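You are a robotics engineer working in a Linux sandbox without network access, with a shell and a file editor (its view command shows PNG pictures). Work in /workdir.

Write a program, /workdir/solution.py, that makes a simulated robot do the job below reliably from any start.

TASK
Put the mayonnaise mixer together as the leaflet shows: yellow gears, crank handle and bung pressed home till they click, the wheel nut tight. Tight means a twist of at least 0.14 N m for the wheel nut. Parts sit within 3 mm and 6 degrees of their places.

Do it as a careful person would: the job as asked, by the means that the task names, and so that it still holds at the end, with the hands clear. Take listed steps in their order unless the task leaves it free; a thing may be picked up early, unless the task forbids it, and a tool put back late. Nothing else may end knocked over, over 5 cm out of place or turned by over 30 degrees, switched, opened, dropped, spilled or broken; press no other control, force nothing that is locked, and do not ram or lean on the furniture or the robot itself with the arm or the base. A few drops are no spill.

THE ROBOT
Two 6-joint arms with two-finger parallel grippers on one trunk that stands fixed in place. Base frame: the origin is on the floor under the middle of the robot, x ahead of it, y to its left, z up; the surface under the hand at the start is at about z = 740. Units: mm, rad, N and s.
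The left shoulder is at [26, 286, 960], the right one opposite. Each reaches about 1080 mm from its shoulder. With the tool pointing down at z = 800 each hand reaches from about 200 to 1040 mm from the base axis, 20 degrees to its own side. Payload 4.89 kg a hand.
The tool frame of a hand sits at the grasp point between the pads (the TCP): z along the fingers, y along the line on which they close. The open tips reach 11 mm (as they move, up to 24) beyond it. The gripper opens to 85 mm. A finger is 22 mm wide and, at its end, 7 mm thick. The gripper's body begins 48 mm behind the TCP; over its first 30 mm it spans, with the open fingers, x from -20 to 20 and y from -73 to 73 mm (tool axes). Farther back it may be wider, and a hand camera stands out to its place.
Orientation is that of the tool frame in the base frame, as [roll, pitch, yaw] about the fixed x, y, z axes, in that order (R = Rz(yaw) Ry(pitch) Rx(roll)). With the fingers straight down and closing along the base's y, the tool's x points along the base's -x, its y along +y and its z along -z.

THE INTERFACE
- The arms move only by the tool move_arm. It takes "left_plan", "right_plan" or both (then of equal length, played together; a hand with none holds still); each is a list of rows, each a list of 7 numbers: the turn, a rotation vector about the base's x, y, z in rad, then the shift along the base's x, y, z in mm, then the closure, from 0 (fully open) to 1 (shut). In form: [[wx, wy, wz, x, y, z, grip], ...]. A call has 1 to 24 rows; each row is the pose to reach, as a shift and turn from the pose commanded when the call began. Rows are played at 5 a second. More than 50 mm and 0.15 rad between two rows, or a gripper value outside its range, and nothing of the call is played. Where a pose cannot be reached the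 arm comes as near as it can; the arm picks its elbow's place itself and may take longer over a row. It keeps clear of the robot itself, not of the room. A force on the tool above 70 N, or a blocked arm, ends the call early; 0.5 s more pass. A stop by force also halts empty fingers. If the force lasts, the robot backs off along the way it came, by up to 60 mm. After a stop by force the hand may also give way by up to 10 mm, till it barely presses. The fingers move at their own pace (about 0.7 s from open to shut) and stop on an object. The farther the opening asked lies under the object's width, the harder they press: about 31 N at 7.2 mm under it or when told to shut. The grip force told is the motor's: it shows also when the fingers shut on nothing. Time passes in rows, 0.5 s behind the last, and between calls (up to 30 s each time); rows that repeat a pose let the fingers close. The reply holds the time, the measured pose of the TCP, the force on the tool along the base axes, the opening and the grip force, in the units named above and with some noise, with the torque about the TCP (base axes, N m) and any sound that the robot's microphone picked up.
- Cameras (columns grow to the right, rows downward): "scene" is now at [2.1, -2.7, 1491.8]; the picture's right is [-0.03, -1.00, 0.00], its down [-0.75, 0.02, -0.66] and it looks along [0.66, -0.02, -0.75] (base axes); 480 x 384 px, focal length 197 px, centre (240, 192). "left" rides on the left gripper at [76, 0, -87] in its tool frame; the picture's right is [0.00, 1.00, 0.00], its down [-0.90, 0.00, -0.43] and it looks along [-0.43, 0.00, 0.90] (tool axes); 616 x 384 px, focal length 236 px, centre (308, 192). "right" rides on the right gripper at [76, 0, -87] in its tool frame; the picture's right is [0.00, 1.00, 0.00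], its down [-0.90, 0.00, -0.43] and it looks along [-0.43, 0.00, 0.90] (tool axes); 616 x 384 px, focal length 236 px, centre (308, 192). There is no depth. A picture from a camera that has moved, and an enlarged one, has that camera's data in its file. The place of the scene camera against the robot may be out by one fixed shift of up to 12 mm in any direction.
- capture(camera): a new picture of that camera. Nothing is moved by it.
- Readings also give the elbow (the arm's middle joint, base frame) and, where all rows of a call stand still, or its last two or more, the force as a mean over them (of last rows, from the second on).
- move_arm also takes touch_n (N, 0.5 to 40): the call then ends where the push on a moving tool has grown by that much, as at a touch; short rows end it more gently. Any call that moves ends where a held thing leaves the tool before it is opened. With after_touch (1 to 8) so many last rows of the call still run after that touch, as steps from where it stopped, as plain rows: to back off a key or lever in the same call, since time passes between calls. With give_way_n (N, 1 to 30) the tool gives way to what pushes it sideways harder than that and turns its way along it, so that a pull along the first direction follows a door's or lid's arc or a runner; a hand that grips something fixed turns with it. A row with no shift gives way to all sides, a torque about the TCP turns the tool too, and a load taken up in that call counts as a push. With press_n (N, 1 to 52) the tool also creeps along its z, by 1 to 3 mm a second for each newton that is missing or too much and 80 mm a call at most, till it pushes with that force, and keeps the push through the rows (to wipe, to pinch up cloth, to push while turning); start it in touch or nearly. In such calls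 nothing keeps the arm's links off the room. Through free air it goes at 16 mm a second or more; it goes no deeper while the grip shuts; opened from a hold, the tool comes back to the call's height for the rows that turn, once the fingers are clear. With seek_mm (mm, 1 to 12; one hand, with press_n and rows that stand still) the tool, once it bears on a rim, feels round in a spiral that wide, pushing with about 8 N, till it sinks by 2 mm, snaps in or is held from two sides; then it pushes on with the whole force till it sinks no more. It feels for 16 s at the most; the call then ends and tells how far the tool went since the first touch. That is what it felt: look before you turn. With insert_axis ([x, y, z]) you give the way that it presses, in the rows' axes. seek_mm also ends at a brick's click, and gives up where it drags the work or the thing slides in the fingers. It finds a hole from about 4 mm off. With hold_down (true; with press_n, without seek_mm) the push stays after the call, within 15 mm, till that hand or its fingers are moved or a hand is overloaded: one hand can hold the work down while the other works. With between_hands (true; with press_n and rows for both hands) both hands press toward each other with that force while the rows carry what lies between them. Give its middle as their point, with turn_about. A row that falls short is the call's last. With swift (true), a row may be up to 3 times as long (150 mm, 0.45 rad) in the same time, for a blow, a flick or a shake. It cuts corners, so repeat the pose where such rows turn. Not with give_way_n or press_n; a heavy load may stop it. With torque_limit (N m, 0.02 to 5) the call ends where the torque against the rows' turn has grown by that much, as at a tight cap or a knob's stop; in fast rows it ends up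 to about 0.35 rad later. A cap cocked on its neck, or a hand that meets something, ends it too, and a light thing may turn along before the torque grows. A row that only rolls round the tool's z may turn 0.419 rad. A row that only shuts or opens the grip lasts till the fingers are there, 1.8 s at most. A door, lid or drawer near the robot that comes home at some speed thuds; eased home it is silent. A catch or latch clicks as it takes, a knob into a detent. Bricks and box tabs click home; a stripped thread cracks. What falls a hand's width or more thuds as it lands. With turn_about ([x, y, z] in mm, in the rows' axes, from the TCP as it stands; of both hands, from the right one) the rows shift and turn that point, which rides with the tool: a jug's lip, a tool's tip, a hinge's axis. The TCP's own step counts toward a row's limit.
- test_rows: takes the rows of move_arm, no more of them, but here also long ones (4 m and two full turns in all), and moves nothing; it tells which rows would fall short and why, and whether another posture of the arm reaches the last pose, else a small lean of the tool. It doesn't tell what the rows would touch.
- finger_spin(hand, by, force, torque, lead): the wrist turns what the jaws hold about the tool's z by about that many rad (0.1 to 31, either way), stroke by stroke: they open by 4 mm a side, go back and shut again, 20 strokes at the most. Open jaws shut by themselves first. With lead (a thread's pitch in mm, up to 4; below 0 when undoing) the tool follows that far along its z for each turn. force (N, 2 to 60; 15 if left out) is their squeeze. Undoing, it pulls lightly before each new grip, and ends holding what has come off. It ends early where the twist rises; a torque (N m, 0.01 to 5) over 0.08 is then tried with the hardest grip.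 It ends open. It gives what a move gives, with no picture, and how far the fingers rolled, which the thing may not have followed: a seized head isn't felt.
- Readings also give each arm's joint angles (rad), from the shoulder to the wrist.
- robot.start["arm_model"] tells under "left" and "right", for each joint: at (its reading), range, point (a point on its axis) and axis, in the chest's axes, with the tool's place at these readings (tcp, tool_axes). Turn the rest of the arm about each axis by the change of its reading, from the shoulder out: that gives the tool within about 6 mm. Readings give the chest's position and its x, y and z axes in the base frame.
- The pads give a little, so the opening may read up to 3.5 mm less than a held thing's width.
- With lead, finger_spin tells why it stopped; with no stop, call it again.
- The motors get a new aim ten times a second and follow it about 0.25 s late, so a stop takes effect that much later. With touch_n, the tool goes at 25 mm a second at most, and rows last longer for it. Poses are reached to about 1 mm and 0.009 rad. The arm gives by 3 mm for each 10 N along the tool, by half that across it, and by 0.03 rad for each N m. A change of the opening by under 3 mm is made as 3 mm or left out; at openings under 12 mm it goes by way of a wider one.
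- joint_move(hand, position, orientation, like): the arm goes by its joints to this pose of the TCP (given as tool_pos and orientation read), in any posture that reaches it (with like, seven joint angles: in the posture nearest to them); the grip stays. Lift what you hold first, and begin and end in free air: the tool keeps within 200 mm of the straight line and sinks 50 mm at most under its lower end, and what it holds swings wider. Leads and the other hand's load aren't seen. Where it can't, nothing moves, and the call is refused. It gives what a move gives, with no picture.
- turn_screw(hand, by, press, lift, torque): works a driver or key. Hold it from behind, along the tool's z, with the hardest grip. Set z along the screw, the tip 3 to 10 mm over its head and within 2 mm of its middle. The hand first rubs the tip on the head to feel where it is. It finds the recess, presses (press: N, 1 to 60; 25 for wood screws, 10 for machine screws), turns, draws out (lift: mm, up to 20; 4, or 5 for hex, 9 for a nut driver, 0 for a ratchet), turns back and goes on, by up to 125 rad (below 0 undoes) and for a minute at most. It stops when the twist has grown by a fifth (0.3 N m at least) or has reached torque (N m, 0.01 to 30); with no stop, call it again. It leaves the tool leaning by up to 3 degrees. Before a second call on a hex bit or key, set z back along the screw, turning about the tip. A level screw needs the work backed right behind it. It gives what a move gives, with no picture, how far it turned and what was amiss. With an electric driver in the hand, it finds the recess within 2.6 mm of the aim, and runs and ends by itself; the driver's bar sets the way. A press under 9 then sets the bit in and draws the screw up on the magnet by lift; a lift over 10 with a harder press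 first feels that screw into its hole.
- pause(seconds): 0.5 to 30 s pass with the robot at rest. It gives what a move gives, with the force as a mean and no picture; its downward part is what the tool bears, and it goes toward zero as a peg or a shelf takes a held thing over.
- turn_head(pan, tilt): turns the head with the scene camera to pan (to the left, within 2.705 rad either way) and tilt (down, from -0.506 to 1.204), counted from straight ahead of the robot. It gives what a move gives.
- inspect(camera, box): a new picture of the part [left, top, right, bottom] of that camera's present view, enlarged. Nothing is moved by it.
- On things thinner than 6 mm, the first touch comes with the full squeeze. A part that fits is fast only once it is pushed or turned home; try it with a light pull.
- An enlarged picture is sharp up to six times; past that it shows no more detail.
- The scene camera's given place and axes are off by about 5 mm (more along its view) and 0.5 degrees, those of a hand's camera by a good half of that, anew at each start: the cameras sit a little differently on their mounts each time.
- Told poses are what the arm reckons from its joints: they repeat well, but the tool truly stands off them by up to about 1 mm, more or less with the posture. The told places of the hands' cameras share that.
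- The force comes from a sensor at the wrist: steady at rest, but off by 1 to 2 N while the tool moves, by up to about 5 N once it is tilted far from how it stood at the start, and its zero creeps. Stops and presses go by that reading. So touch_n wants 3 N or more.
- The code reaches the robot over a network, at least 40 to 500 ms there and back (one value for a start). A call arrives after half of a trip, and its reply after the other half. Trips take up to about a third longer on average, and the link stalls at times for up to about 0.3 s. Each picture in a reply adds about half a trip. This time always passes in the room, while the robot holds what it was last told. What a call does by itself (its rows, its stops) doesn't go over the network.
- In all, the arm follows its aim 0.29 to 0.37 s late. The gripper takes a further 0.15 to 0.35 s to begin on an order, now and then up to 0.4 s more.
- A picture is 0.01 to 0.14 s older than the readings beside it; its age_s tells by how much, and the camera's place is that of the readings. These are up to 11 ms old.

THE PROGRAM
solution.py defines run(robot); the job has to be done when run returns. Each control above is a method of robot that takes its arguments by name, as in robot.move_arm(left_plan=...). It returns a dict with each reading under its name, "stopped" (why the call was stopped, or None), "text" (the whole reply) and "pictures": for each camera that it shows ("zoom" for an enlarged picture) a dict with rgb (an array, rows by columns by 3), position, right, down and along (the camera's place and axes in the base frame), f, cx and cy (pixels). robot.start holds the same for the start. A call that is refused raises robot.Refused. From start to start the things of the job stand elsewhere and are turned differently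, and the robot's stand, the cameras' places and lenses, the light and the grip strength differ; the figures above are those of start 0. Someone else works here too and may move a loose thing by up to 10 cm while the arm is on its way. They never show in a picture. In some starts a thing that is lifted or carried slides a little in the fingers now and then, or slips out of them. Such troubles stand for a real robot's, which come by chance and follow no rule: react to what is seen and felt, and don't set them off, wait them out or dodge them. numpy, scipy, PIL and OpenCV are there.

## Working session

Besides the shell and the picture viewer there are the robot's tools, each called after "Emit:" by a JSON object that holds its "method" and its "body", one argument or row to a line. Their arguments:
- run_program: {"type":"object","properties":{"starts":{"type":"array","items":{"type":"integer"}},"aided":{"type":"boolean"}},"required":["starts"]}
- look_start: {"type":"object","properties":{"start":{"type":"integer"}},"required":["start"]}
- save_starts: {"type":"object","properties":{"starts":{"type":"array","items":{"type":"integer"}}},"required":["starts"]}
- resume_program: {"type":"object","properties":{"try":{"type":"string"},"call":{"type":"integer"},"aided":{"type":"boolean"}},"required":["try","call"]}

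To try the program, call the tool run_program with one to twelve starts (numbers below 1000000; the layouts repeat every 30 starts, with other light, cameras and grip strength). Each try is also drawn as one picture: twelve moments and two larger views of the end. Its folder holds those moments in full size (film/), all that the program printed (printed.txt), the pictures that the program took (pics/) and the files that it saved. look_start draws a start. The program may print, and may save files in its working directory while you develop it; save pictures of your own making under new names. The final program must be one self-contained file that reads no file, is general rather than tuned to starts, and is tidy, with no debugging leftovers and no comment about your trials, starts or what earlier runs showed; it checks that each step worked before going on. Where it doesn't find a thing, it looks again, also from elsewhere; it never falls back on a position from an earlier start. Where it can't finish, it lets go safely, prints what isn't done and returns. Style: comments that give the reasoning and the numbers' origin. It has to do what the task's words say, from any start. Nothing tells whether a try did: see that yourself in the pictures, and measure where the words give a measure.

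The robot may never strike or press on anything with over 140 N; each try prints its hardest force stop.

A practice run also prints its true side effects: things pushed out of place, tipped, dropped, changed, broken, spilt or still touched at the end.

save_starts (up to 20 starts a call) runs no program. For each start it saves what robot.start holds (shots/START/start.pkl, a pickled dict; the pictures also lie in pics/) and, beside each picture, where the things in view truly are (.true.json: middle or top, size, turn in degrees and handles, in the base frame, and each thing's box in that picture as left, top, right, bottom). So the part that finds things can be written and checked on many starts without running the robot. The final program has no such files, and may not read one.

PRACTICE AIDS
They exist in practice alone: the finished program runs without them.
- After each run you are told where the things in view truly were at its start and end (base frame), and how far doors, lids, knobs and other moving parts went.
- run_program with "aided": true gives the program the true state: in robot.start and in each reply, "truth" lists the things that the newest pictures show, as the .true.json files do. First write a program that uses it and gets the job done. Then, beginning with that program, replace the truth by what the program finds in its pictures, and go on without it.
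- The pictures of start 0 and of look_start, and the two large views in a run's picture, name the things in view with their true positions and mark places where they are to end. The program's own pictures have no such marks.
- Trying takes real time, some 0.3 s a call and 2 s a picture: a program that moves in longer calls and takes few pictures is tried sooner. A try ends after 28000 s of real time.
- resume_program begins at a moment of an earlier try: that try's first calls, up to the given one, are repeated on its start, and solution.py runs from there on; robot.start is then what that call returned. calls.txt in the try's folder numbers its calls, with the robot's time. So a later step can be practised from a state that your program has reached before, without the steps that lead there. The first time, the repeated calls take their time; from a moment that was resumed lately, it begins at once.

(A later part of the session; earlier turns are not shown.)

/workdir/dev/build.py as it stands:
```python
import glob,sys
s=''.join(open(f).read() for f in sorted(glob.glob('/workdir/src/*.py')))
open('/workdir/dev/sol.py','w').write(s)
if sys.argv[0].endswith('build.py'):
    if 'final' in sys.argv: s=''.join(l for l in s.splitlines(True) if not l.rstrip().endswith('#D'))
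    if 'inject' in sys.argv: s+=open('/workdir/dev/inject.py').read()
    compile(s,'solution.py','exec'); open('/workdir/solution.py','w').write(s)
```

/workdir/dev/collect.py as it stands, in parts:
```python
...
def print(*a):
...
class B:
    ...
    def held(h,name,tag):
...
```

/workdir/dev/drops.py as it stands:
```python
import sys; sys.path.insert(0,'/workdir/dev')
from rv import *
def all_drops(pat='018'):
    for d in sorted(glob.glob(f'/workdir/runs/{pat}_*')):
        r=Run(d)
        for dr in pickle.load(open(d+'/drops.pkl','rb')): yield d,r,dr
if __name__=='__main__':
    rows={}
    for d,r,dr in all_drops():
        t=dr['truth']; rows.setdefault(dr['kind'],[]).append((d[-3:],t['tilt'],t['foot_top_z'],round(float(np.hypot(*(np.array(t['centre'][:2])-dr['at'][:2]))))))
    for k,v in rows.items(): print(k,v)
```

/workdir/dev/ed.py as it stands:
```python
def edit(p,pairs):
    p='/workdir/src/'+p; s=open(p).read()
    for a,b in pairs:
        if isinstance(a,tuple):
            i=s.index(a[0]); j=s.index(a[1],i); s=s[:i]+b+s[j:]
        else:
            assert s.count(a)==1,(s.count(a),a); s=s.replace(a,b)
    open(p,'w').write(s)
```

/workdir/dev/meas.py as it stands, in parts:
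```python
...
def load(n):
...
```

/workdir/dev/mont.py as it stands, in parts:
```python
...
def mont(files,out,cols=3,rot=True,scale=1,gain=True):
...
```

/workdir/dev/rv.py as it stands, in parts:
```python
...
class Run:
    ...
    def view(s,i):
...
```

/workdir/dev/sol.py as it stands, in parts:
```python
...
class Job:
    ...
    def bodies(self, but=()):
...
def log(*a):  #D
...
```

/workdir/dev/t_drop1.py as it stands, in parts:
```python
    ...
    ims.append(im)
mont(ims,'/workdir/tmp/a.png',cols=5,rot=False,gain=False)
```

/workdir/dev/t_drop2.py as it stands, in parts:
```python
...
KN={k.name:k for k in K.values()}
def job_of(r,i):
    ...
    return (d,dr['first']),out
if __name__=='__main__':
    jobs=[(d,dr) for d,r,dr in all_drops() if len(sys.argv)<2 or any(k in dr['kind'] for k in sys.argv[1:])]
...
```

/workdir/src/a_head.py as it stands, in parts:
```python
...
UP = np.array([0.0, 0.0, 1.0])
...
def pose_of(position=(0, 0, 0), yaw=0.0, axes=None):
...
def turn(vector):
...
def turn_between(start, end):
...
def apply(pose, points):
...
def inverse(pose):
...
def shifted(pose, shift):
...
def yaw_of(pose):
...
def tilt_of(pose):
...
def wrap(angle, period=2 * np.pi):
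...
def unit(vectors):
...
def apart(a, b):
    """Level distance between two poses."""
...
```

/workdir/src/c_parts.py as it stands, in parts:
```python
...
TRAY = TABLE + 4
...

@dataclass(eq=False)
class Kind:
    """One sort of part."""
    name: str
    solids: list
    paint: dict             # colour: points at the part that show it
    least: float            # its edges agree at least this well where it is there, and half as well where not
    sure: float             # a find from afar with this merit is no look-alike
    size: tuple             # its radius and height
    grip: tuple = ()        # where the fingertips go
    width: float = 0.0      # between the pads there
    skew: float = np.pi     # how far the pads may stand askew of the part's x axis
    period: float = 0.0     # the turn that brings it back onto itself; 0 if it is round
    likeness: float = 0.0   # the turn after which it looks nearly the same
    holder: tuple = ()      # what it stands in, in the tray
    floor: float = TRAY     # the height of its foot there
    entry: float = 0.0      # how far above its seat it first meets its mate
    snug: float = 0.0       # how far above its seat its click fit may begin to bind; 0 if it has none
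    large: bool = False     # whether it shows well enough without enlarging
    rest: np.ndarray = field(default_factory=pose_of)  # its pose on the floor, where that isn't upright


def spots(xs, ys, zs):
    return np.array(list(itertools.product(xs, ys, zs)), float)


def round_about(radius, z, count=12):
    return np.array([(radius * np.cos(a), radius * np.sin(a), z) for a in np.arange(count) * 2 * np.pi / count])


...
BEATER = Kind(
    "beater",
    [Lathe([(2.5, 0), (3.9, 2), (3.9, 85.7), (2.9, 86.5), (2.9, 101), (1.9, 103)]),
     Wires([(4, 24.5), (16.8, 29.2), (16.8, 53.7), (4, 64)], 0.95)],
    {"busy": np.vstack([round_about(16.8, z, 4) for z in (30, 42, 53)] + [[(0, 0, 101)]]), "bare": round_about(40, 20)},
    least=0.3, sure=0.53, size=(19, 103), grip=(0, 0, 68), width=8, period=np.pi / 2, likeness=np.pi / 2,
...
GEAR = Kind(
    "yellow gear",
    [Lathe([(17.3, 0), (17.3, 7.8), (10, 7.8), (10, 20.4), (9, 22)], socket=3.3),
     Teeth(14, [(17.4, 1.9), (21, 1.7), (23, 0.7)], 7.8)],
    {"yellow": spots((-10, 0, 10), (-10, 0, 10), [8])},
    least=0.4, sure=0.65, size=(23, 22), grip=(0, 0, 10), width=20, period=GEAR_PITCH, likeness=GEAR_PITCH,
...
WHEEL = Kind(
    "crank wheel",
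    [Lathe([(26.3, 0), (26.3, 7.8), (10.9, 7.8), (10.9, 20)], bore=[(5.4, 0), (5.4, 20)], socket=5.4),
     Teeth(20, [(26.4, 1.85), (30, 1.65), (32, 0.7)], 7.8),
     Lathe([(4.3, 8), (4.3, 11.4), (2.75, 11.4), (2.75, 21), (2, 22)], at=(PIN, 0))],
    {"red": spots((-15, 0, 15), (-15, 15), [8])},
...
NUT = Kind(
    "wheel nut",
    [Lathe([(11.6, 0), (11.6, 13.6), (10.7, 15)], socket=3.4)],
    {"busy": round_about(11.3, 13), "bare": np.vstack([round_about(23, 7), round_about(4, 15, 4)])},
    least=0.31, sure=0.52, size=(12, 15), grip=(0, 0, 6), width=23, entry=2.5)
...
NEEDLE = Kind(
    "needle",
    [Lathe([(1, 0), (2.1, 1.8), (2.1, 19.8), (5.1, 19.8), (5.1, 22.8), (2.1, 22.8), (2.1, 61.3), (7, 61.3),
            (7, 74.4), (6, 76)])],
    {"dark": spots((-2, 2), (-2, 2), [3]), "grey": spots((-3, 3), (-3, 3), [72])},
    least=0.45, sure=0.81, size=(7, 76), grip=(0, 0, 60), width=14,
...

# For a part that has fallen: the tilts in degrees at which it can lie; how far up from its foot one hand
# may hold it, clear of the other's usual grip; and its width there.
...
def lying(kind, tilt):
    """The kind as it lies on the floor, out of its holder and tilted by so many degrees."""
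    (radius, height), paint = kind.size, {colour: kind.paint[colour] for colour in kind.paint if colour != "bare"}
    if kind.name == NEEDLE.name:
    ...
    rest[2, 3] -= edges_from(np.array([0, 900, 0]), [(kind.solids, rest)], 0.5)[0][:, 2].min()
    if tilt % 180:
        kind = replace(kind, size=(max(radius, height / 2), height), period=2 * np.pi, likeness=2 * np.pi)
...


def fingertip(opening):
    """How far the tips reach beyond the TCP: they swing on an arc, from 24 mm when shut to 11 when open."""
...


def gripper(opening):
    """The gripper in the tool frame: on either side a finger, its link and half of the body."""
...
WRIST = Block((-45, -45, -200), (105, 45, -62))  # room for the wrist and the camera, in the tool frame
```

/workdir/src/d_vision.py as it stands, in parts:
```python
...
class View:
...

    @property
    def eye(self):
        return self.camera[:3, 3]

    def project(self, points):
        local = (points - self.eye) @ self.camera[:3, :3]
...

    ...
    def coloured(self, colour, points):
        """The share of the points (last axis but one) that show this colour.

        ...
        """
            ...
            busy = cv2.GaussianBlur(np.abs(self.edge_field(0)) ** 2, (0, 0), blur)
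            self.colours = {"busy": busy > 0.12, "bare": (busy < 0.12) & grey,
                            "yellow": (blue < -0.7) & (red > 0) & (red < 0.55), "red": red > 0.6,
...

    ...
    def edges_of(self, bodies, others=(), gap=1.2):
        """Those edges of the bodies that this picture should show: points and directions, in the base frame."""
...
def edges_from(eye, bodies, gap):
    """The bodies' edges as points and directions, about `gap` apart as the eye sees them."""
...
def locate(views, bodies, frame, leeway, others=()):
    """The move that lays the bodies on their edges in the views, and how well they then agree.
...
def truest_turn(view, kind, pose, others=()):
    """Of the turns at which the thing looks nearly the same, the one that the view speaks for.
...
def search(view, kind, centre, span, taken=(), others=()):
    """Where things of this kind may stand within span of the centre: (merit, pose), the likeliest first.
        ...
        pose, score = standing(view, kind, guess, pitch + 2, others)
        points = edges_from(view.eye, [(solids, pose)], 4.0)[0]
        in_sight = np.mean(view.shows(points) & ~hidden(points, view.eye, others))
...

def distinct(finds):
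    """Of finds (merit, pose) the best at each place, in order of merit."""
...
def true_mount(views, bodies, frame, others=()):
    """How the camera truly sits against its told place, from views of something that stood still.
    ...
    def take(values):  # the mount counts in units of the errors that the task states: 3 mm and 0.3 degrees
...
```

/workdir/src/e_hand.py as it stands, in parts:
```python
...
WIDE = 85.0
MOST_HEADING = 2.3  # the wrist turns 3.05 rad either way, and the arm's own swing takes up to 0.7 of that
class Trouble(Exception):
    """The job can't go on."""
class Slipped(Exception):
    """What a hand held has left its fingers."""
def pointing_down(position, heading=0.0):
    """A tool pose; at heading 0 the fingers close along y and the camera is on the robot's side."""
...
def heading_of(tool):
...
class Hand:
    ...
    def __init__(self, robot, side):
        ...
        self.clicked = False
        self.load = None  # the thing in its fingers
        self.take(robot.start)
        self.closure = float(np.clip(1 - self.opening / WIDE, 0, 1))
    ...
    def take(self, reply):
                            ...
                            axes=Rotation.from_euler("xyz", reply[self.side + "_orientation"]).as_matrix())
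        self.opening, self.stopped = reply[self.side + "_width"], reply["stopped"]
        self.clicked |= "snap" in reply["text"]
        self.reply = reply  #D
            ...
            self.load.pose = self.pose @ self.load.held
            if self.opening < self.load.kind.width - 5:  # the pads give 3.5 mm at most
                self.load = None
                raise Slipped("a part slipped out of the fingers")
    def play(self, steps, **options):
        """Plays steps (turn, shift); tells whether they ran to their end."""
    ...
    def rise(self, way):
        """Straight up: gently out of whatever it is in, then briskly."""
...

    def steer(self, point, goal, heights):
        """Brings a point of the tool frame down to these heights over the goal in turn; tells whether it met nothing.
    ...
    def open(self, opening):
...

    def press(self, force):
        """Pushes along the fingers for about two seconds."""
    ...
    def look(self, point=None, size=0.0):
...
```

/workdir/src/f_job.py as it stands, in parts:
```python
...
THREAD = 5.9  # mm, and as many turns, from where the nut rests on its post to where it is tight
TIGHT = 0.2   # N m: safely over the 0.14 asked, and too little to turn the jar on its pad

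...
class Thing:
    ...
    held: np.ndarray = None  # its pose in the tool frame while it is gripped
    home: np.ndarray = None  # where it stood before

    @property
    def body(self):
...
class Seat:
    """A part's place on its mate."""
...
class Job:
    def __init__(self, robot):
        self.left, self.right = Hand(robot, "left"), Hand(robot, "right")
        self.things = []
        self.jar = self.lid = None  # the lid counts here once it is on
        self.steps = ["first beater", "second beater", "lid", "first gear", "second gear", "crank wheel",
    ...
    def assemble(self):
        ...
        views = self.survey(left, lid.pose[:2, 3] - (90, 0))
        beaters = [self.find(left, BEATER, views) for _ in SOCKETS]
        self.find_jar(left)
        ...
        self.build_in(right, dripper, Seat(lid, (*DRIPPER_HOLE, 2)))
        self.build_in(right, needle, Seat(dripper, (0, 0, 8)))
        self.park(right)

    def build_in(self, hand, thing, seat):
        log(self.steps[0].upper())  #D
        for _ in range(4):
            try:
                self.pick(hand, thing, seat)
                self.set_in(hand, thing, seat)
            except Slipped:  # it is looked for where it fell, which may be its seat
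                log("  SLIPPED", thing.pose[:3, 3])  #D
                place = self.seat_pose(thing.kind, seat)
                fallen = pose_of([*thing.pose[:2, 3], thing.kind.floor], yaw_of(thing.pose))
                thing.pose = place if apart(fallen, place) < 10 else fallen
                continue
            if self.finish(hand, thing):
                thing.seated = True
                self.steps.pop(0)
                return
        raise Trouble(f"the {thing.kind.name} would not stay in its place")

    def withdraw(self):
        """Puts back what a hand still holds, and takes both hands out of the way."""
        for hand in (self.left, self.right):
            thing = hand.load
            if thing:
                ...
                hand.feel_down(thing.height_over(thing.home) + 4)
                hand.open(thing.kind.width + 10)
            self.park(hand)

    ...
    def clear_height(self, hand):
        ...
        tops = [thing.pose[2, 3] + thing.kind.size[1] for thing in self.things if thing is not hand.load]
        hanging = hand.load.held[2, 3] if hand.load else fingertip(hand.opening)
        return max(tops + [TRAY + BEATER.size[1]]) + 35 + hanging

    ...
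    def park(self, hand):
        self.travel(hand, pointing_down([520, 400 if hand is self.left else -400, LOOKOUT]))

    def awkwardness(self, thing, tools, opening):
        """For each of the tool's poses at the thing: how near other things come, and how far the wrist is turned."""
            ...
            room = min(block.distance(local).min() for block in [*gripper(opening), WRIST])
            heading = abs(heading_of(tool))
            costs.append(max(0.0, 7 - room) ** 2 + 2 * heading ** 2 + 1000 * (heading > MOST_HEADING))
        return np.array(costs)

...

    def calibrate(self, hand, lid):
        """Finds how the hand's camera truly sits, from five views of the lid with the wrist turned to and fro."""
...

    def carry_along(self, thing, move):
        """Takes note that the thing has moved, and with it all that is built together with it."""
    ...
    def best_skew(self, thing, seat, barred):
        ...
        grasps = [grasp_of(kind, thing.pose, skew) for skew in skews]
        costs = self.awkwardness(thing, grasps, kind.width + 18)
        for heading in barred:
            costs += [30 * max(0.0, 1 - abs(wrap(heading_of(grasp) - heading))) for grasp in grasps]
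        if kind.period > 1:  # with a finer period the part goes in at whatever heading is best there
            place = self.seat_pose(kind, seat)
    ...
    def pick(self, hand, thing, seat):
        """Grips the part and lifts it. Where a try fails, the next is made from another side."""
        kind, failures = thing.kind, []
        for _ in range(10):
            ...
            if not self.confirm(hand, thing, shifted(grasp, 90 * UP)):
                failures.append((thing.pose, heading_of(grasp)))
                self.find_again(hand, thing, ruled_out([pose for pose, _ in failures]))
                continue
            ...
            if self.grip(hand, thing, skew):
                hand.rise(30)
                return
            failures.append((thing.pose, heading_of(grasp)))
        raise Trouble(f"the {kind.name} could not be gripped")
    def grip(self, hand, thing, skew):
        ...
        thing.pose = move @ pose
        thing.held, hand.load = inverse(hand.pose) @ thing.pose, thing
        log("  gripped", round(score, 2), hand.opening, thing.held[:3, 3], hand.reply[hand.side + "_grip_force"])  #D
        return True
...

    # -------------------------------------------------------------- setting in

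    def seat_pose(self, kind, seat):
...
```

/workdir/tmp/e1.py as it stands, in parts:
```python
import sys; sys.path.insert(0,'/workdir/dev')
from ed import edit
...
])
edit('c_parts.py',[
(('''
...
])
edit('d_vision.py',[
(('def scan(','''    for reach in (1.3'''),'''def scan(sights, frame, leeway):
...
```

```bash
cd /workdir && cat > tmp/e2.py <<'E'
import sys; sys.path.insert(0,'/workdir/dev')
from ed import edit
edit('c_parts.py',[
(('''    (radius, height), paint = kind.size''','''    if tilt % 180:'''),'''    radius, height = kind.size
    rest = pose_of(axes=turn([0, np.radians(tilt), 0])) @ pose_of([0, 0, -height / 2], np.pi / 4)
    rest[2, 3] -= edges_from(np.array([0, 900, 0]), [(kind.solids, rest)], 0.5)[0][:, 2].min()
    paint = {colour: apply(inverse(rest), points) if colour == "bare" else points
             for colour, points in kind.paint.items()}  # the bare floor round it doesn't tilt with it
    if kind.name == NEEDLE.name:
        paint = {"busy": spots([0], [0], range(5, 60, 9)), "bare": apply(inverse(rest), round_about(20, 0))}
'''),
])
E
python tmp/e2.py; cd dev && OMP_NUM_THREADS=1 timeout 575 python t_drop2.py nut handle needle beater 2>&1 | sed 's/np.float64//g'
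```

```text
120 beater 90 46s [(0.86, 90, 0), (0.75, 90, 16), (0.54, 0, 35), (0.51, 0, 28), (0.49, 0, 8)]
120 beater 90 48s [(0.88, 90, 82), (0.84, 90, 0), (0.72, 90, 74), (0.69, 90, 16)]
121 beater 90 44s [(0.87, 90, 1), (0.73, 90, 17), (0.49, 0, 33), (0.48, 0, 20)]
121 beater 90 50s [(0.89, 90, 1), (0.83, 90, 58), (0.81, 90, 64), (0.74, 90, 16), (0.54, 0, 9)]
122 beater 90 42s [(0.84, 90, 1), (0.68, 90, 17), (0.52, 0, 35), (0.44, 0, 13)]
122 beater 90 46s [(0.84, 90, 1), (0.69, 90, 16), (0.61, 90, 84), (0.55, 90, 100)]
123 beater 90 43s [(0.83, 90, 2), (0.71, 90, 15)]
123 beater 90 47s [(0.8, 90, 50), (0.7, 90, 0), (0.67, 90, 17), (0.53, 90, 37)]
124 beater 89 51s [(0.8, 90, 2), (0.76, 90, 16), (0.43, 90, 77), (0.43, 0, 173), (0.43, 0, 119)]
124 beater 89 51s [(0.82, 90, 211), (0.75, 90, 195), (0.74, 90, 17), (0.49, 90, 167)]
125 beater 90 49s [(0.73, 90, 0), (0.69, 90, 17), (0.44, 90, 184)]
120 crank handle 88 12s [(0.94, 88, 0), (0.75, 0, 116), (0.73, 0, 101)]
125 beater 89 55s [(0.8, 90, 1), (0.77, 90, 99), (0.76, 90, 17), (0.71, 90, 97), (0.55, 0, 22)]
121 crank handle 88 12s [(0.83, 88, 1), (0.76, 0, 54)]
122 crank handle 88 11s [(0.98, 88, 1), (0.75, 0, 96)]
123 crank handle 89 12s [(0.91, 88, 1), (0.78, 0, 63), (0.73, 88, 1), (0.72, 0, 69)]
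125 crank handle 88 8s [(0.91, 88, 1), (0.76, 88, 1)]
124 crank handle 88 12s [(0.85, 0, 98), (0.8, 88, 1), (0.74, 180, 101), (0.74, 88, 108), (0.71, 88, 109)]
120 needle 97 26s [(0.67, 0, 36)]
121 needle 88 24s [(0.79, 88, 1), (0.71, 0, 30)]
122 needle 88 28s []
123 needle 88 28s [(0.7, 0, 194)]
124 needle 104 26s []
125 needle 88 27s [(0.67, 88, 1)]
120 wheel nut 90 13s [(0.8, 0, 201), (0.71, 180, 201), (0.68, 90, 170), (0.63, 90, 205), (0.62, 180, 175)]
121 wheel nut 180 13s [(0.79, 0, 164), (0.76, 180, 166), (0.73, 90, 163), (0.71, 90, 89), (0.67, 0, 9)]
122 wheel nut 180 14s [(0.84, 0, 135), (0.77, 90, 101), (0.75, 0, 54), (0.74, 180, 57), (0.72, 180, 135)]
123 wheel nut 0 13s [(0.89, 0, 120), (0.68, 180, 123), (0.64, 90, 120), (0.64, 90, 103), (0.6, 180, 108)]
124 wheel nut 0 13s [(0.69, 0, 1), (0.64, 180, 2), (0.57, 90, 141), (0.54, 90, 147), (0.52, 90, 94)]
125 wheel nut 90 14s [(0.64, 180, 70), (0.63, 90, 121), (0.56, 0, 69), (0.54, 90, 239), (0.51, 90, 120)]
```

```bash
cd /workdir && cat > dev/t_drop3.py <<'E'
from drops import *
ims=[]
for d,r,dr in all_drops():
    if dr['kind'] not in sys.argv[1:]: continue
    t=dr['truth']; c=np.array(t['centre'],float)
    vs=[r.view(dr['first']+k) for k in range(1,7)]
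    v=min(vs,key=lambda v:np.abs((v.project(c)-[308,192])/[308,192]).max())
    p=v.project(c); a=v.rgb*min(3,235/np.percentile(v.rgb,99))
    v.coloured('busy',c[None]); b=a.copy(); b[v.colours['busy']]*= [1,.4,1]; b[v.colours['bare']]*=[.5,1,.5]
    for im in (a,b):
        im=cv2.getRectSubPix(im.clip(0,255).astype('uint8'),(230,230),(float(p[0]),float(p[1])))
        cv2.putText(im,f"{d[-3:]} {t['tilt']}",(4,16),0,0.5,(255,0,255),1); ims.append(im)
mont(ims,'/workdir/tmp/a.png',cols=6,rot=False,gain=False)
E
cd dev && python t_drop3.py needle "wheel nut"
```

```text
(no output)
```

View /workdir/tmp/a.png

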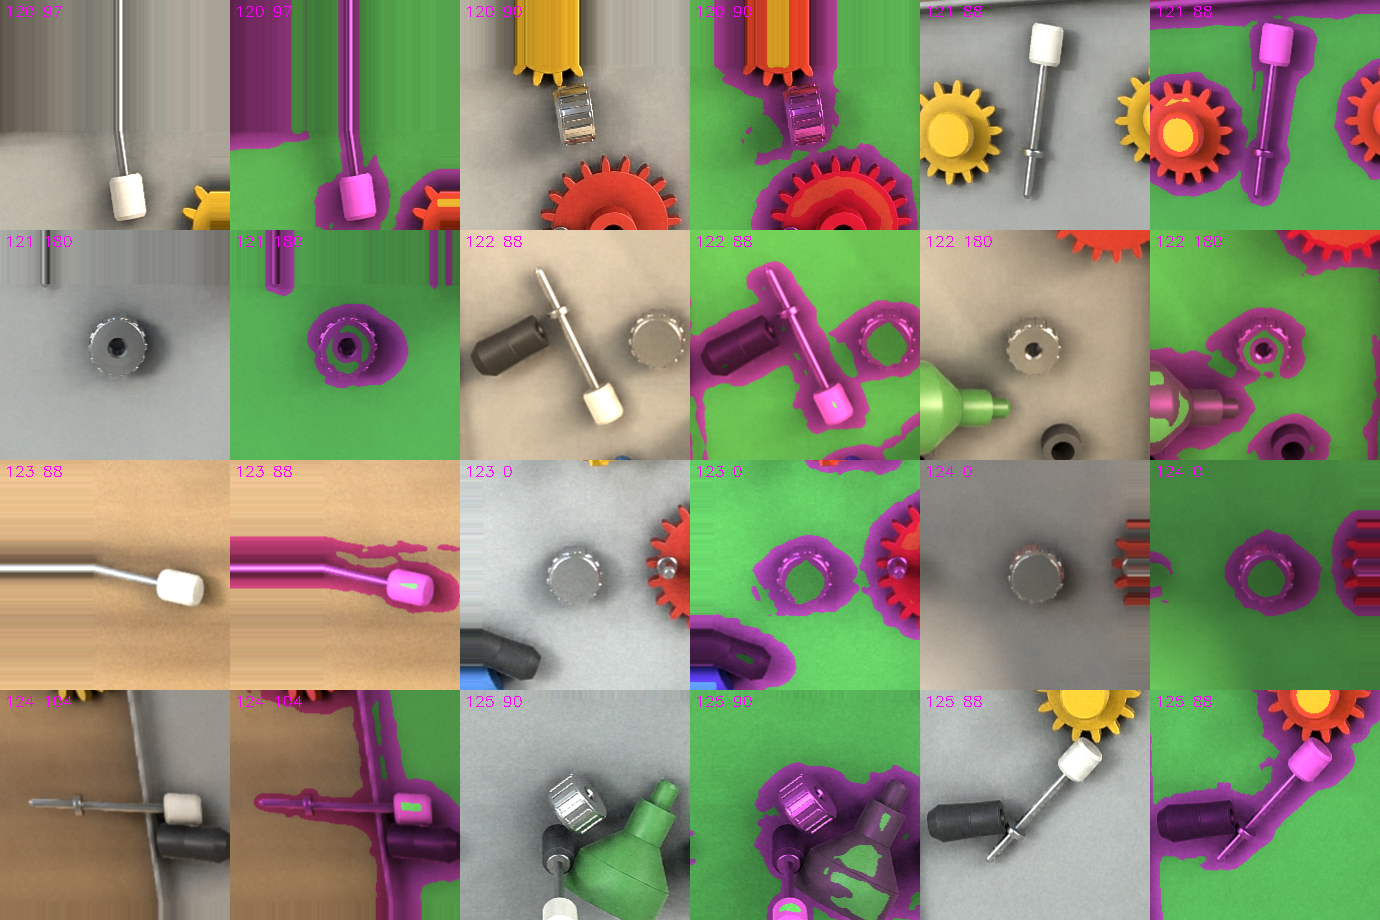

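```bash
cd /workdir && cat > tmp/e3.py <<'E'
import sys; sys.path.insert(0,'/workdir/dev')
from ed import edit
edit('c_parts.py',[
(('''# For a part that has fallen''','''def fingertip('''),'''
@dataclass
class Fall:
    """What counts for a sort of part once it has fallen."""
    tilts: tuple  # the degrees from upright at which it comes to rest
    reach: float  # how far from its foot one hand may hold it, clear of the other's usual grip
    width: float  # between the pads there


FALLS = {"beater": Fall((90,), 22, 8), "yellow gear": Fall((0, 135, 180), 9, 45), "crank wheel": Fall((0, 180), 9, 63),
         "wheel nut": Fall((0, 90, 180), 5, 23), "crank handle": Fall((0, 88, 180), 13, 16),
         "bung": Fall((90, 180), 9.5, 12), "dripper": Fall((69, 180), 27, 18), "needle": Fall((88,), 50, 4)}


def lying(kind, tilt):
    """The kind as it lies on the floor, tilted by so many degrees."""
    (radius, height), paint = kind.size, kind.paint
    rest = pose_of(axes=turn([0, np.radians(tilt), 0])) @ pose_of([0, 0, -height / 2], np.pi / 4)
    outline = edges_from(np.array([0, 900, 0]), [(kind.solids, rest)], 0.5)[0]
    middle_height = -outline[:, 2].min()
    if len(paint) > 1:  # bright metal has no colour of its own, but it shows as edges on a calm floor
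        paint = {"busy": apply(inverse(rest), outline[::len(outline) // 16]),
                 "calm": apply(inverse(rest), round_about(radius + 14, 0))}
    if tilt % 180:
        kind = replace(kind, size=(max(radius, height / 2), height), period=2 * np.pi, likeness=2 * np.pi)
    return replace(kind, paint=paint, floor=TRAY, rest=shifted(rest, middle_height * UP))


'''),
])
edit('d_vision.py',[
('''{"busy": busy > 0.12, "bare"''','''{"busy": busy > 0.12, "calm": busy < 0.12, "bare"'''),
('''def distinct(finds):''','''def freely(views, kind, guess, others=()):
    """The pose of a part that may lean or lie higher than guessed, from views from two sides.

    Gives how well its edges agree, too.
    """
    pose, score = guess, 0.0
    for reach, lean, roll in ((6, 0.35, 0), (1.5, 0.1, kind.likeness / 2)):
        middle = pose @ pose_of([0, 0, kind.size[1] / 2])
        move, score = locate(views, [(kind.solids, pose)], middle, (reach, reach, reach, lean, lean, roll), others)
        pose = move @ pose
    return truest_turn(views[-1], kind, pose, others) if kind.period > kind.likeness else pose, score


def distinct(finds):'''),
])
E
python tmp/e3.py; cat > dev/t_drop4.py <<'E'
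from drops import *
from multiprocessing import Pool
from t_drop2 import job_of,KN
def one(a):
    d,dr=a; r=Run(d); sol.log=lambda *a:None
    kind=KN[dr['kind']]; job=job_of(r,dr['first']+7); t=dr['truth']; c=np.array(t['centre'],float)
    kind=replace(kind,holder=())
    views=[r.view(dr['first']+7),r.view(dr['first']+8)]; others=job.bodies()
    t0=time.time(); out=[]
    for tilt in FALLS[kind.name].tilts:
        for m,p in search(views[-1],lying(kind,tilt),c+[3,-2,0],20,others=others)[:2]:
            q,s=freely(views,kind,p,others)
            n=np.mean([len(v.edges_of([(kind.solids,q)],others)[0]) for v in views])
            out.append((s,m,tilt,q,n))
    out.sort(key=lambda x:-x[0])
    print(d[-3:],kind.name,t['tilt'],'%.0fs'%(time.time()-t0),*['| %.2f (%.2f) n%d %d>%d d%.1f'%(s,m,n,tl,np.degrees(tilt_of(q)),np.linalg.norm(apply(q,[0,0,kind.size[1]/2])-c)) for s,m,tl,q,n in out[:3]],flush=True)
if __name__=='__main__':
    jobs=[(d,dr) for d,r,dr in all_drops() if len(sys.argv)<2 or any(k in dr['kind'] for k in sys.argv[1:])]
    jobs.sort(key=lambda j:j[1]['kind'])
    with Pool(2) as p: p.map(one,jobs,1)
E
cd dev && OMP_NUM_THREADS=1 timeout 575 python t_drop4.py 2>&1
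```

```text
120 beater 90 6s | 0.58 (0.78) n439 90>88 d1.0 | 0.45 (0.62) n440 90>90 d17.0
120 beater 90 6s | 0.56 (0.80) n440 90>89 d0.7 | 0.46 (0.66) n438 90>91 d17.5
121 beater 90 6s | 0.63 (0.91) n438 90>89 d1.2 | 0.51 (0.78) n440 90>94 d16.8
121 beater 90 6s | 0.62 (0.87) n438 90>90 d1.4 | 0.51 (0.72) n438 90>89 d16.5
122 beater 90 6s | 0.55 (0.79) n440 90>89 d1.1 | 0.39 (0.72) n416 90>93 d17.3
122 beater 90 6s | 0.52 (0.77) n439 90>89 d1.0 | 0.37 (0.68) n409 90>91 d16.2
123 beater 90 6s | 0.55 (0.59) n438 90>90 d0.6 | 0.47 (0.56) n441 90>92 d16.9
123 beater 90 6s | 0.56 (0.66) n438 90>89 d1.0 | 0.47 (0.66) n440 90>92 d16.2
124 beater 89 6s | 0.65 (0.75) n437 90>89 d1.7 | 0.52 (0.72) n430 90>92 d17.8
124 beater 89 6s | 0.67 (0.76) n435 90>89 d0.9 | 0.54 (0.74) n430 90>93 d17.5
125 beater 89 6s | 0.65 (0.84) n434 90>89 d1.1 | 0.54 (0.69) n433 90>91 d16.6
125 beater 90 7s | 0.53 (0.83) n435 90>89 d1.0 | 0.43 (0.68) n433 90>96 d17.8
120 bung 114 2s | 0.77 (0.76) n135 90>112 d0.6 | 0.44 (0.56) n119 90>76 d8.0 | 0.35 (0.52) n142 180>161 d5.6
121 bung 180 2s | 0.74 (1.05) n149 180>179 d0.7 | 0.30 (0.63) n125 90>102 d8.2 | 0.27 (0.67) n135 90>98 d6.8
122 bung 90 2s | 0.83 (1.10) n112 90>90 d0.7 | 0.45 (0.72) n129 90>92 d8.4 | 0.33 (0.60) n149 180>176 d6.3
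123 bung 90 2s | 0.73 (1.04) n123 90>90 d0.7 | 0.40 (0.73) n119 90>79 d9.0 | 0.34 (0.54) n144 180>168 d7.2
124 bung 42 2s | 0.42 (0.62) n114 90>75 d9.0 | 0.35 (0.58) n133 180>166 d7.3 | 0.34 (0.66) n111 90>106 d5.4
125 bung 90 2s | 0.74 (1.07) n124 90>89 d0.9 | 0.44 (0.79) n119 90>76 d8.4 | 0.32 (0.52) n142 180>167 d5.4
120 crank handle 88 2s | 0.75 (0.97) n116 88>88 d0.5 | 0.28 (0.45) n104 180>175 d10.1 | 0.14 (0.35) n112 0>21 d15.9
121 crank handle 88 3s | 0.65 (0.87) n123 88>89 d0.7 | 0.39 (0.45) n125 88>108 d4.0 | 0.26 (0.35) n116 0>12 d10.0
122 crank handle 88 3s | 0.75 (0.99) n122 88>90 d0.6 | 0.44 (0.72) n123 88>88 d1.3 | 0.30 (0.43) n91 180>159 d12.6
123 crank handle 89 3s | 0.68 (0.85) n123 88>89 d0.8 | 0.29 (0.41) n126 0>12 d8.4 | 0.28 (0.39) n104 180>173 d12.6
124 crank handle 88 3s | 0.62 (0.95) n123 88>89 d1.7 | 0.42 (0.76) n125 88>118 d4.3 | 0.40 (0.55) n95 180>159 d8.7
125 crank handle 88 3s | 0.72 (0.94) n122 88>88 d0.4 | 0.48 (0.65) n125 88>114 d4.6 | 0.32 (0.40) n94 180>160 d16.7
121 crank wheel 90 3s | 0.09 (0.17) n319 180>171 d32.0
120 crank wheel 0 6s | 0.74 (1.04) n479 0>0 d0.5 | 0.29 (0.53) n330 180>162 d7.4
122 crank wheel 176 6s | 0.68 (0.88) n328 180>176 d0.3 | 0.23 (0.50) n474 0>6 d10.3
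123 crank wheel 0 6s | 0.72 (1.03) n487 0>0 d0.8 | 0.29 (0.47) n334 180>160 d7.6
124 crank wheel 19 6s | 0.70 (0.50) n478 0>18 d1.1 | 0.61 (0.50) n315 180>160 d14.6
125 crank wheel 0 6s | 0.73 (1.03) n486 0>0 d0.4 | 0.28 (0.48) n332 180>160 d6.5
120 dripper 69 5s | 0.81 (1.10) n330 69>69 d0.9 | 0.30 (0.61) n299 180>175 d25.8 | 0.25 (0.57) n294 69>40 d14.8
121 dripper 69 6s | 0.82 (1.09) n325 69>68 d0.3 | 0.30 (0.61) n291 180>168 d25.8 | 0.21 (0.53) n315 69>58 d18.0
122 dripper 69 6s | 0.75 (1.03) n330 69>68 d0.8 | 0.26 (0.55) n286 180>165 d23.6 | 0.23 (0.61) n324 69>66 d16.2
123 dripper 69 6s | 0.75 (1.00) n287 69>69 d0.8 | 0.29 (0.45) n294 180>169 d26.6 | 0.28 (0.54) n317 69>65 d29.6
124 dripper 69 5s | 0.76 (1.02) n329 69>68 d0.7 | 0.31 (0.52) n299 180>177 d25.8 | 0.23 (0.63) n324 69>48 d32.3
125 dripper 68 5s | 0.73 (0.90) n243 69>68 d0.9 | 0.17 (0.46) n298 180>177 d25.8 | 0.15 (0.53) n301 69>59 d20.8
120 needle 97 4s | 0.25 (0.43) n197 88>67 d25.0 | 0.24 (0.50) n193 88>59 d34.5
121 needle 88 4s | 0.52 (0.64) n197 88>85 d2.3 | 0.25 (0.46) n202 88>120 d9.8
122 needle 88 4s | 0.22 (0.37) n196 88>74 d27.6 | 0.10 (0.35) n196 88>68 d28.9
123 needle 88 4s | 0.60 (0.75) n203 88>87 d0.4 | 0.28 (0.49) n208 88>99 d15.9
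124 needle 104 4s | 0.52 (0.54) n209 88>103 d0.3 | 0.37 (0.43) n202 88>104 d44.9
125 needle 88 4s | 0.52 (0.68) n201 88>87 d2.3 | 0.24 (0.49) n205 88>117 d13.8
120 wheel nut 90 2s | 0.55 (0.59) n109 90>89 d0.8 | 0.30 (0.41) n147 0>15 d1.5 | 0.29 (0.46) n115 90>74 d1.7
121 wheel nut 180 1s | 0.48 (0.69) n115 180>177 d0.7 | 0.40 (0.63) n152 0>3 d2.3 | 0.29 (0.59) n91 90>96 d9.1
123 wheel nut 0 2s | 0.44 (0.67) n151 0>1 d0.3 | 0.34 (0.49) n121 180>170 d1.4 | 0.27 (0.51) n127 90>118 d4.9
122 wheel nut 180 2s | 0.46 (0.63) n115 180>178 d0.7 | 0.41 (0.61) n152 0>5 d2.2 | 0.31 (0.49) n95 90>116 d40.6
124 wheel nut 0 2s | 0.48 (0.75) n152 0>0 d0.8 | 0.44 (0.59) n119 180>172 d1.7 | 0.21 (0.53) n97 90>96 d9.1
125 wheel nut 90 2s | 0.67 (0.92) n107 90>89 d0.7 | 0.37 (0.51) n151 0>9 d2.4 | 0.34 (0.55) n114 180>169 d2.9
120 yellow gear 0 5s | 0.70 (1.04) n332 0>0 d0.6 | 0.21 (0.49) n198 135>119 d5.0 | 0.12 (0.43) n214 180>162 d9.3
120 yellow gear 0 5s | 0.73 (1.03) n333 0>0 d0.8 | 0.16 (0.44) n217 180>173 d8.5 | 0.13 (0.50) n215 135>161 d5.2
121 yellow gear 10 6s | 0.70 (0.72) n318 0>9 d0.3 | 0.22 (0.46) n222 180>169 d8.6 | 0.20 (0.61) n213 135>131 d7.7
121 yellow gear 0 5s | 0.59 (0.98) n332 0>0 d0.8 | 0.23 (0.49) n218 135>149 d6.2 | 0.19 (0.46) n207 135>114 d3.9
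122 yellow gear 0 4s | 0.71 (1.03) n333 0>0 d0.2 | 0.21 (0.57) n215 135>136 d3.7 | 0.19 (0.45) n215 180>171 d7.5
122 yellow gear 0 5s | 0.72 (1.03) n332 0>0 d0.5 | 0.24 (0.58) n215 135>136 d3.2 | 0.16 (0.42) n215 180>176 d8.1
123 yellow gear 0 5s | 0.72 (1.02) n334 0>0 d1.1 | 0.23 (0.52) n213 135>137 d3.9 | 0.18 (0.44) n207 180>166 d8.1
123 yellow gear 0 7s | 0.61 (0.85) n334 0>0 d0.6 | 0.20 (0.41) n202 135>114 d17.9 | 0.17 (0.45) n211 180>168 d9.2
124 yellow gear 0 5s | 0.68 (0.96) n332 0>0 d1.0 | 0.22 (0.52) n212 135>140 d5.2 | 0.12 (0.43) n209 180>160 d6.7
124 yellow gear 0 5s | 0.68 (0.96) n332 0>0 d0.6 | 0.24 (0.53) n215 135>139 d4.7 | 0.21 (0.49) n200 135>120 d5.5
125 yellow gear 0 5s | 0.73 (1.03) n334 0>0 d0.7 | 0.22 (0.58) n216 135>137 d4.3 | 0.19 (0.46) n216 180>172 d5.9
125 yellow gear 135 6s | 0.72 (0.83) n211 135>135 d0.8 | 0.60 (0.90) n327 0>0 d31.6 | 0.30 (0.76) n213 180>171 d7.6
```

```bash
cd /workdir && cat > tmp/e4.py <<'E'
import sys; sys.path.insert(0,'/workdir/dev')
from ed import edit
edit('c_parts.py',[
(('''    if len(paint) > 1:''','''

def fingertip('''),'''    if tilt % 180:
        kind = replace(kind, size=(max(radius, height / 2), height), period=2 * np.pi, likeness=2 * np.pi)
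    if len(paint) > 1:  # bright metal has no colour of its own, but it shows as edges on a calm floor
        paint = {"busy": apply(inverse(rest), outline[::len(outline) // 16]),
                 "calm": apply(inverse(rest), round_about(kind.size[0] + 14, 0))}
    # It may lean on something, and then agrees less well with this pose.
    return replace(kind, paint=paint, least=0.75 * kind.least, floor=TRAY, rest=shifted(rest, middle_height * UP))
'''),
])
edit('e_hand.py',[
('''        self.opening, self.stopped = reply[self.side + "_width"], reply["stopped"]
''','''        self.opening, self.joints = reply[self.side + "_width"], list(reply[self.side + "_joint angles"])
        self.stopped = reply["stopped"]
'''),
('''    def steer(self''','''    def swing(self, goal, like):
        """Goes by its joints, into the posture nearest to that one: for turns too wide for a straight way."""
        self.take(self.robot.joint_move(
            hand=self.side, position=goal[:3, 3].tolist(), like=like,
            orientation=Rotation.from_matrix(goal[:3, :3]).as_euler("xyz").tolist()))
        log("  swing", self.side, self.pose[:3, 3], self.pose[:3, 2], self.pose[:3, 0], np.array(self.joints), self.reply[self.side + "_elbow"], self.reply["time_s"])  #D
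        if self.stopped:
            raise Trouble(f"the {self.side} arm was stopped on its way: {self.stopped}")

    def steer(self'''),
])
edit('f_job.py',[
('''TIGHT = 0.2 ''','''MEETING = (440.0, 0.0, 1050.0)  # where one hand gives a part to the other: even an upturned wrist clears the table
TIGHT = 0.2 '''),
('''    home: np.ndarray = None  # where it stood before
''','''    home: np.ndarray = None  # where it stood before
    fell: bool = False
'''),
('''        self.things = []
''','''        self.things, self.beaters = [], []
'''),
('''        beaters = [self.find(left, BEATER''','''        beaters = self.beaters = [self.find(left, BEATER'''),
('''    @property
    def beaters(self):
        return [thing for thing in self.things if thing.kind is BEATER]

''',''),
('''        self.build_in(right, needle, Seat(dripper, (0, 0, 8)))
        self.park(right)
''','''        self.build_in(right, needle, Seat(dripper, (0, 0, 8)))
        self.park(right)
'''),
(('''    def build_in(self''','''    def withdraw('''),'''    def build_in(self, hand, thing, seat):
        log(self.steps[0].upper())  #D
        for _ in range(4):
            try:
                holder = self.pick(hand, thing, seat)
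                self.set_in(holder, thing, seat)
                thing.seated = self.finish(holder, thing)
            except Slipped:  # it is looked for first where it fell, which may be its seat
                log("  SLIPPED", thing.pose[:3, 3])  #D
                place = self.seat_pose(thing.kind, seat)
                below = pose_of([*thing.middle[:2], thing.kind.floor], yaw_of(thing.pose))
                thing.pose, thing.fell = place if apart(below, place) < 10 else below, True
            self.park(self.other(hand))
            if thing.seated:
                self.steps.pop(0)
                return
        raise Trouble(f"the {thing.kind.name} would not stay in its place")

    def other(self, hand):
        return self.left if hand is self.right else self.right

'''),
('''        self.travel(hand, pointing_down([520, 400 if hand is self.left else -400, LOOKOUT]))
''','''        place = pointing_down([520, 400 if hand is self.left else -400, LOOKOUT])
        if not np.allclose(hand.pose, place, atol=[0.02, 0.02, 0.02, 3]):
            self.travel(hand, place)
'''),
(('''    def calibrate(self''','''    def carry_along('''),'''    def calibrate(self, hand, thing):
        """Finds how the hand's camera truly sits, from five views of the lid or jar with the wrist turned to and fro."""
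        for _ in range(3):
            hand.open(WIDE)
            views = []
            for heading, height in ((1.57, 120), (1.57, 210), (0, 160), (-1.57, 210), (-1.57, 120)):
                self.travel(hand, pointing_down(thing.middle + height * UP, heading) @ pose_of([-25, 0, 0]))
                views.append(hand.look(thing.middle, 170))
            mount, move, misfit = true_mount(views, [thing.body], thing.pose, self.bodies(but=[thing]))
            log("calib", hand.side, mount[:3, 3], 1000 * turn_between(np.eye(4), mount), (move @ thing.pose - thing.pose)[:2, 3], round(misfit, 2))  #D
            if misfit < 0.5:  # views of a thing that stood still agree to 0.2 or 0.3 mm
                hand.mount = mount
                self.carry_along(thing, move)
                return
            if thing.seated:
                self.find_mixer(hand)
            else:
                self.find_again(hand, thing)
        raise Trouble(f"the {hand.side} camera's views of the {thing.kind.name} don't agree")

'''),
('''        """Grips the part and lifts it. Where a try fails, the next is made from another side."""
''','''        """Grips the part and lifts it; gives the hand that holds it. A further try is made from another side."""
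'''),
('''                failures.append((thing.pose, heading_of(grasp)))
                self.find_again(''','''                if thing.fell and kind.name in FALLS:
                    return self.retrieve(hand, thing, seat)
                failures.append((thing.pose, heading_of(grasp)))
                self.find_again('''),
('''                hand.rise(30)
                return
''','''                hand.rise(30)
                return hand
'''),
('''    # -------------------------------------------------------------- setting in
''','''    # -------------------------------------------------------------- parts that have fallen

    def retrieve(self, hand, thing, seat):
        """Picks up a part however it lies; gives the hand that then holds it in the usual way."""
        if thing.kind.holder:
            thing.kind = replace(thing.kind, holder=())
        barred = []
        for _ in range(4):
            self.find_fallen(hand, thing)
            if tilt_of(thing.pose) > 0.6:
                if self.grip_foot(hand, thing, barred):
                    return self.hand_over(hand, thing, seat)
            elif self.grip_anew(hand, thing, seat, barred):
                hand.rise(30)
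                return hand
            barred.append(heading_of(hand.pose))
            self.rise_clear(hand)
        raise Trouble(f"the fallen {thing.kind.name} could not be gripped")

    def find_fallen(self, hand, thing):
        kind = thing.kind
        reversal = pose_of([0, 0, kind.size[1]], axes=turn([0, np.pi, 0]))  # from afar its two ends look much alike
        for shift in ((0, 0), (0, -250), (0, 250)):
            views = self.survey(hand, thing.middle[:2] + shift)
            finds = [find for tilt in FALLS[kind.name].tilts for find in self.finds(lying(kind, tilt), views, thing)]
            for _, place in distinct(finds)[:3]:
                near = [place] + [pose for _, pose in finds if 0 < apart(pose, place) < kind.size[1] + 10]
                if self.measure(hand, thing, near + [place @ reversal], 0.35):
                    return
        raise Trouble(f"the fallen {kind.name} is nowhere to be seen")

    def measure(self, hand, thing, guesses, lean):
        """Looks from two sides how the part lies; tells whether it is near one of the guessed poses."""
        kind, views = thing.kind, []
        middle = apply(guesses[0], [0, 0, kind.size[1] / 2])
        for heading in (-0.8, 0.8):
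            tool = pointing_down(middle + 115 * UP, heading)
            self.travel(hand, tool)
            hand.move(tool)
            views.append(hand.look(middle, 60 + 1.4 * max(kind.size)))
        fits = [freely(views, kind, guess, lean, self.bodies(but=[thing])) for guess in guesses]
        pose, score = max(fits, key=lambda fit: fit[1])
        log("  measure", kind.name, [(round(s, 2), round(np.degrees(tilt_of(p)))) for p, s in fits], apply(pose, [0, 0, kind.size[1] / 2]), middle)  #D
        if score >= kind.least:
            thing.pose = pose
        return score >= kind.least

    def grip_anew(self, hand, thing, seat, barred):
        hand.open(thing.kind.width + 18)
        return self.grip(hand, thing, self.best_skew(thing, seat, barred))

    def grip_foot(self, hand, thing, barred):
        """Grips a part that is lying or upside down from above, at its foot; tells whether the fingers hold it."""
        fall, axis = FALLS[thing.kind.name], thing.pose[:3, 2]
        level = np.hypot(*axis[:2])
        # Across a level axis the pads reach 11 mm to either side, and they must end below it.
        tips = apply(thing.pose, [0, 0, fall.reach - 11 * level]) - 4 * level * UP
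        headings = wrap(np.arctan2(axis[1], axis[0]) + np.arange(0, 2 * np.pi, np.pi if level > 0.2 else np.pi / 10))
        grasps = [pointing_down(tips + fingertip(fall.width) * UP, heading) for heading in headings]
        grasp = grasps[self.awkwardness(thing, grasps, fall.width + 14, barred).argmin()]
        hand.open(fall.width + 14)
        hand.move(shifted(grasp, (hand.pose[2, 3] - grasp[2, 3]) * UP))
        if not hand.steer(np.zeros(3), grasp[:3, 3], (30, 0)):  # the tips may meet the floor
            log("  BUMPED", hand.pose[2, 3] - grasp[2, 3])  #D
            if hand.pose[2, 3] > grasp[2, 3] + 3:
                return False
            hand.shift(1.5 * UP)
        hand.open(0)
        log("  foot", hand.opening, hand.pose[:3, 3], round(heading_of(hand.pose), 2))  #D
        if abs(hand.opening - fall.width) > 4 or hand.opening < 1:
            hand.open(fall.width + 14)
            return False
        thing.home, thing.held = thing.pose, inverse(hand.pose) @ thing.pose
        hand.hold(thing)
        hand.rise(30)
        return True

    def hand_over(self, giver, thing, seat):
        """Holds the part upright in the air, for the other hand to take it from above; gives that hand."""
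        taker, lay_at = self.other(giver), thing.home[:2, 3]
        self.park(giver)
        if not self.lid and taker is self.right:  # its camera hasn't been needed so far
            self.calibrate(taker, self.jar)
            self.park(taker)
        parked, posture = giver.pose, giver.joints
        fingers = inverse(thing.held)[:3, 2]
        inward = np.pi / 4 if giver is self.right else -np.pi / 4  # straight across, the wrist's axes would line up
        offer = pose_of(MEETING, inward - np.arctan2(fingers[1], fingers[0])) @ inverse(thing.held)
        self.things.append(Thing(Kind("hand", [*gripper(giver.opening), WRIST], {}, 0, 0, (0, 0)), offer))
        try:
            giver.swing(offer, posture)
            barred = []
            for _ in range(3):
                taker.open(WIDE)
                if self.measure(taker, thing, [thing.pose], 0.1) and self.grip_anew(taker, thing, seat, barred):
                    thing.home = pose_of([*lay_at, TRAY], yaw_of(thing.pose))
                    giver.open(min(giver.opening + 20, WIDE))
                    taker.rise(60)
                    return taker
                barred.append(heading_of(taker.pose))
                self.rise_clear(taker)
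            raise Trouble(f"the {thing.kind.name} could not be passed from hand to hand")
        finally:
            self.park(taker)
            self.things.pop()
            giver.swing(parked, posture)

    # -------------------------------------------------------------- setting in
'''),
(('''    def awkwardness(''','''        points = edges_from'''),'''    def awkwardness(self, thing, tools, opening, barred=()):
        """For each of the tool's poses at the thing: how near other things come, how far the wrist is turned,
        and how near it is to the barred headings, at which a grip has failed."""
'''),
('''            heading = abs(heading_of(tool))
            costs.append(max(0.0, 7 - room) ** 2 + 2 * heading ** 2 + 1000 * (heading > MOST_HEADING))
''','''            heading = heading_of(tool)
            costs.append(max(0.0, 7 - room) ** 2 + 2 * heading ** 2 + 1000 * (abs(heading) > MOST_HEADING)
                         + sum(30 * max(0.0, 1 - abs(wrap(heading - failed))) for failed in barred))
'''),
('''kind.width + 18)
        for heading in barred:
            costs += [30 * max(0.0, 1 - abs(wrap(heading_of(grasp) - heading))) for grasp in grasps]
''','''kind.width + 18, barred)
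'''),
('''        thing.held, hand.load = inverse(hand.pose) @ thing.pose, thing
        log("  gripped"''','''        hand.hold(thing)
        log("  gripped"'''),
('''        thing.home, thing.held = thing.pose, inverse(hand.pose) @ thing.pose
''','''        thing.home = thing.pose
'''),
('''                hand.open(thing.kind.width + 10)
            self.park(hand)''','''                hand.open(hand.opening + 10)
            self.park(hand)'''),
('''        hanging = hand.load.held[2, 3] if hand.load else fingertip(hand.opening)
''','''        hanging = max(hand.load.held[2, 3] if hand.load else 0, fingertip(hand.opening))
'''),
])
edit('e_hand.py',[
('''        self.load = None  # the thing in its fingers
''','''        self.load, self.load_width = None, 0.0  # the thing in its fingers
'''),
('''            if self.opening < self.load.kind.width - 5:  # the pads give 3.5 mm at most
''','''            if self.opening < max(self.load_width - 5, 1):  # the pads give 3.5 mm at most
'''),
('''    def press(self''','''    def hold(self, thing):
        """Takes note that the thing, as it is now, goes with the hand."""
        self.load, self.load_width, thing.held = thing, self.opening, inverse(self.pose) @ thing.pose

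    def press(self'''),
])
edit('d_vision.py',[
(('def freely(','''        middle = pose @'''),'''def freely(views, kind, guess, lean, others=()):
    """The pose of a part that may be off the guess in every way, from views from two sides, and how well it agrees."""
    pose, score = guess, 0.0
    for reach, lean, roll in ((6, lean, 0), (1.5, lean / 3, kind.likeness / 2)):
'''),
])
E
python tmp/e4.py && cp dev/inject.py dev/inject_collect.py && cat > dev/inject.py <<'E'


# ---------------------------------------------------------------- drops in the true order (practice only)
PLANS = [("first beater", "wheel nut", "needle"), ("first gear", "crank handle", "dripper"), ("second beater", "crank wheel", "bung")]
STATE = {"done": set()}
_set_in = Job.set_in
def set_in(job, hand, thing, seat):
    if "rng" not in STATE:
        seed = int(abs(job.left.robot.start["left_tool_pos"][0] * 1000)); STATE["rng"] = np.random.default_rng(seed)
        STATE["plan"] = PLANS[int(STATE["rng"].integers(3))]; log("PLAN", STATE["plan"])
    rng, step = STATE["rng"], job.steps[0]
    if step in STATE["plan"] and step not in STATE["done"]:
        STATE["done"].add(step)
        centre = np.array([660, 310 if hand is job.left else -320])
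        way = unit(np.array([*(centre - thing.home[:2, 3]), 0.0]))
        flat = thing.kind in (GEAR, WHEEL, NUT)
        hand.shift((110 if flat else 60) * UP)
        a = rng.uniform(0, 2 * np.pi)
        twist = rng.uniform(0.3, 0.9) * np.array([np.cos(a), np.sin(a), 0])
        if flat: twist = hand.pose[:3, 1] * 0 + 1.15 * np.array([0, -1.0, 0])
        hand.shift(35 * way + 10 * UP, twist)
        log("  INJECT drop", step, thing.pose[:3, 3])
        at = thing.pose
        hand.open(WIDE); hand.play([np.zeros(6)] * 4)
        hand.move(pointing_down(hand.pose[:3, 3] + 60 * UP, 0))
        thing.pose = at
        raise Slipped("injected")
    _set_in(job, hand, thing, seat)
Job.set_in = set_in
E
python dev/build.py inject && python -c "import solution"
```

```text
(no output)
```

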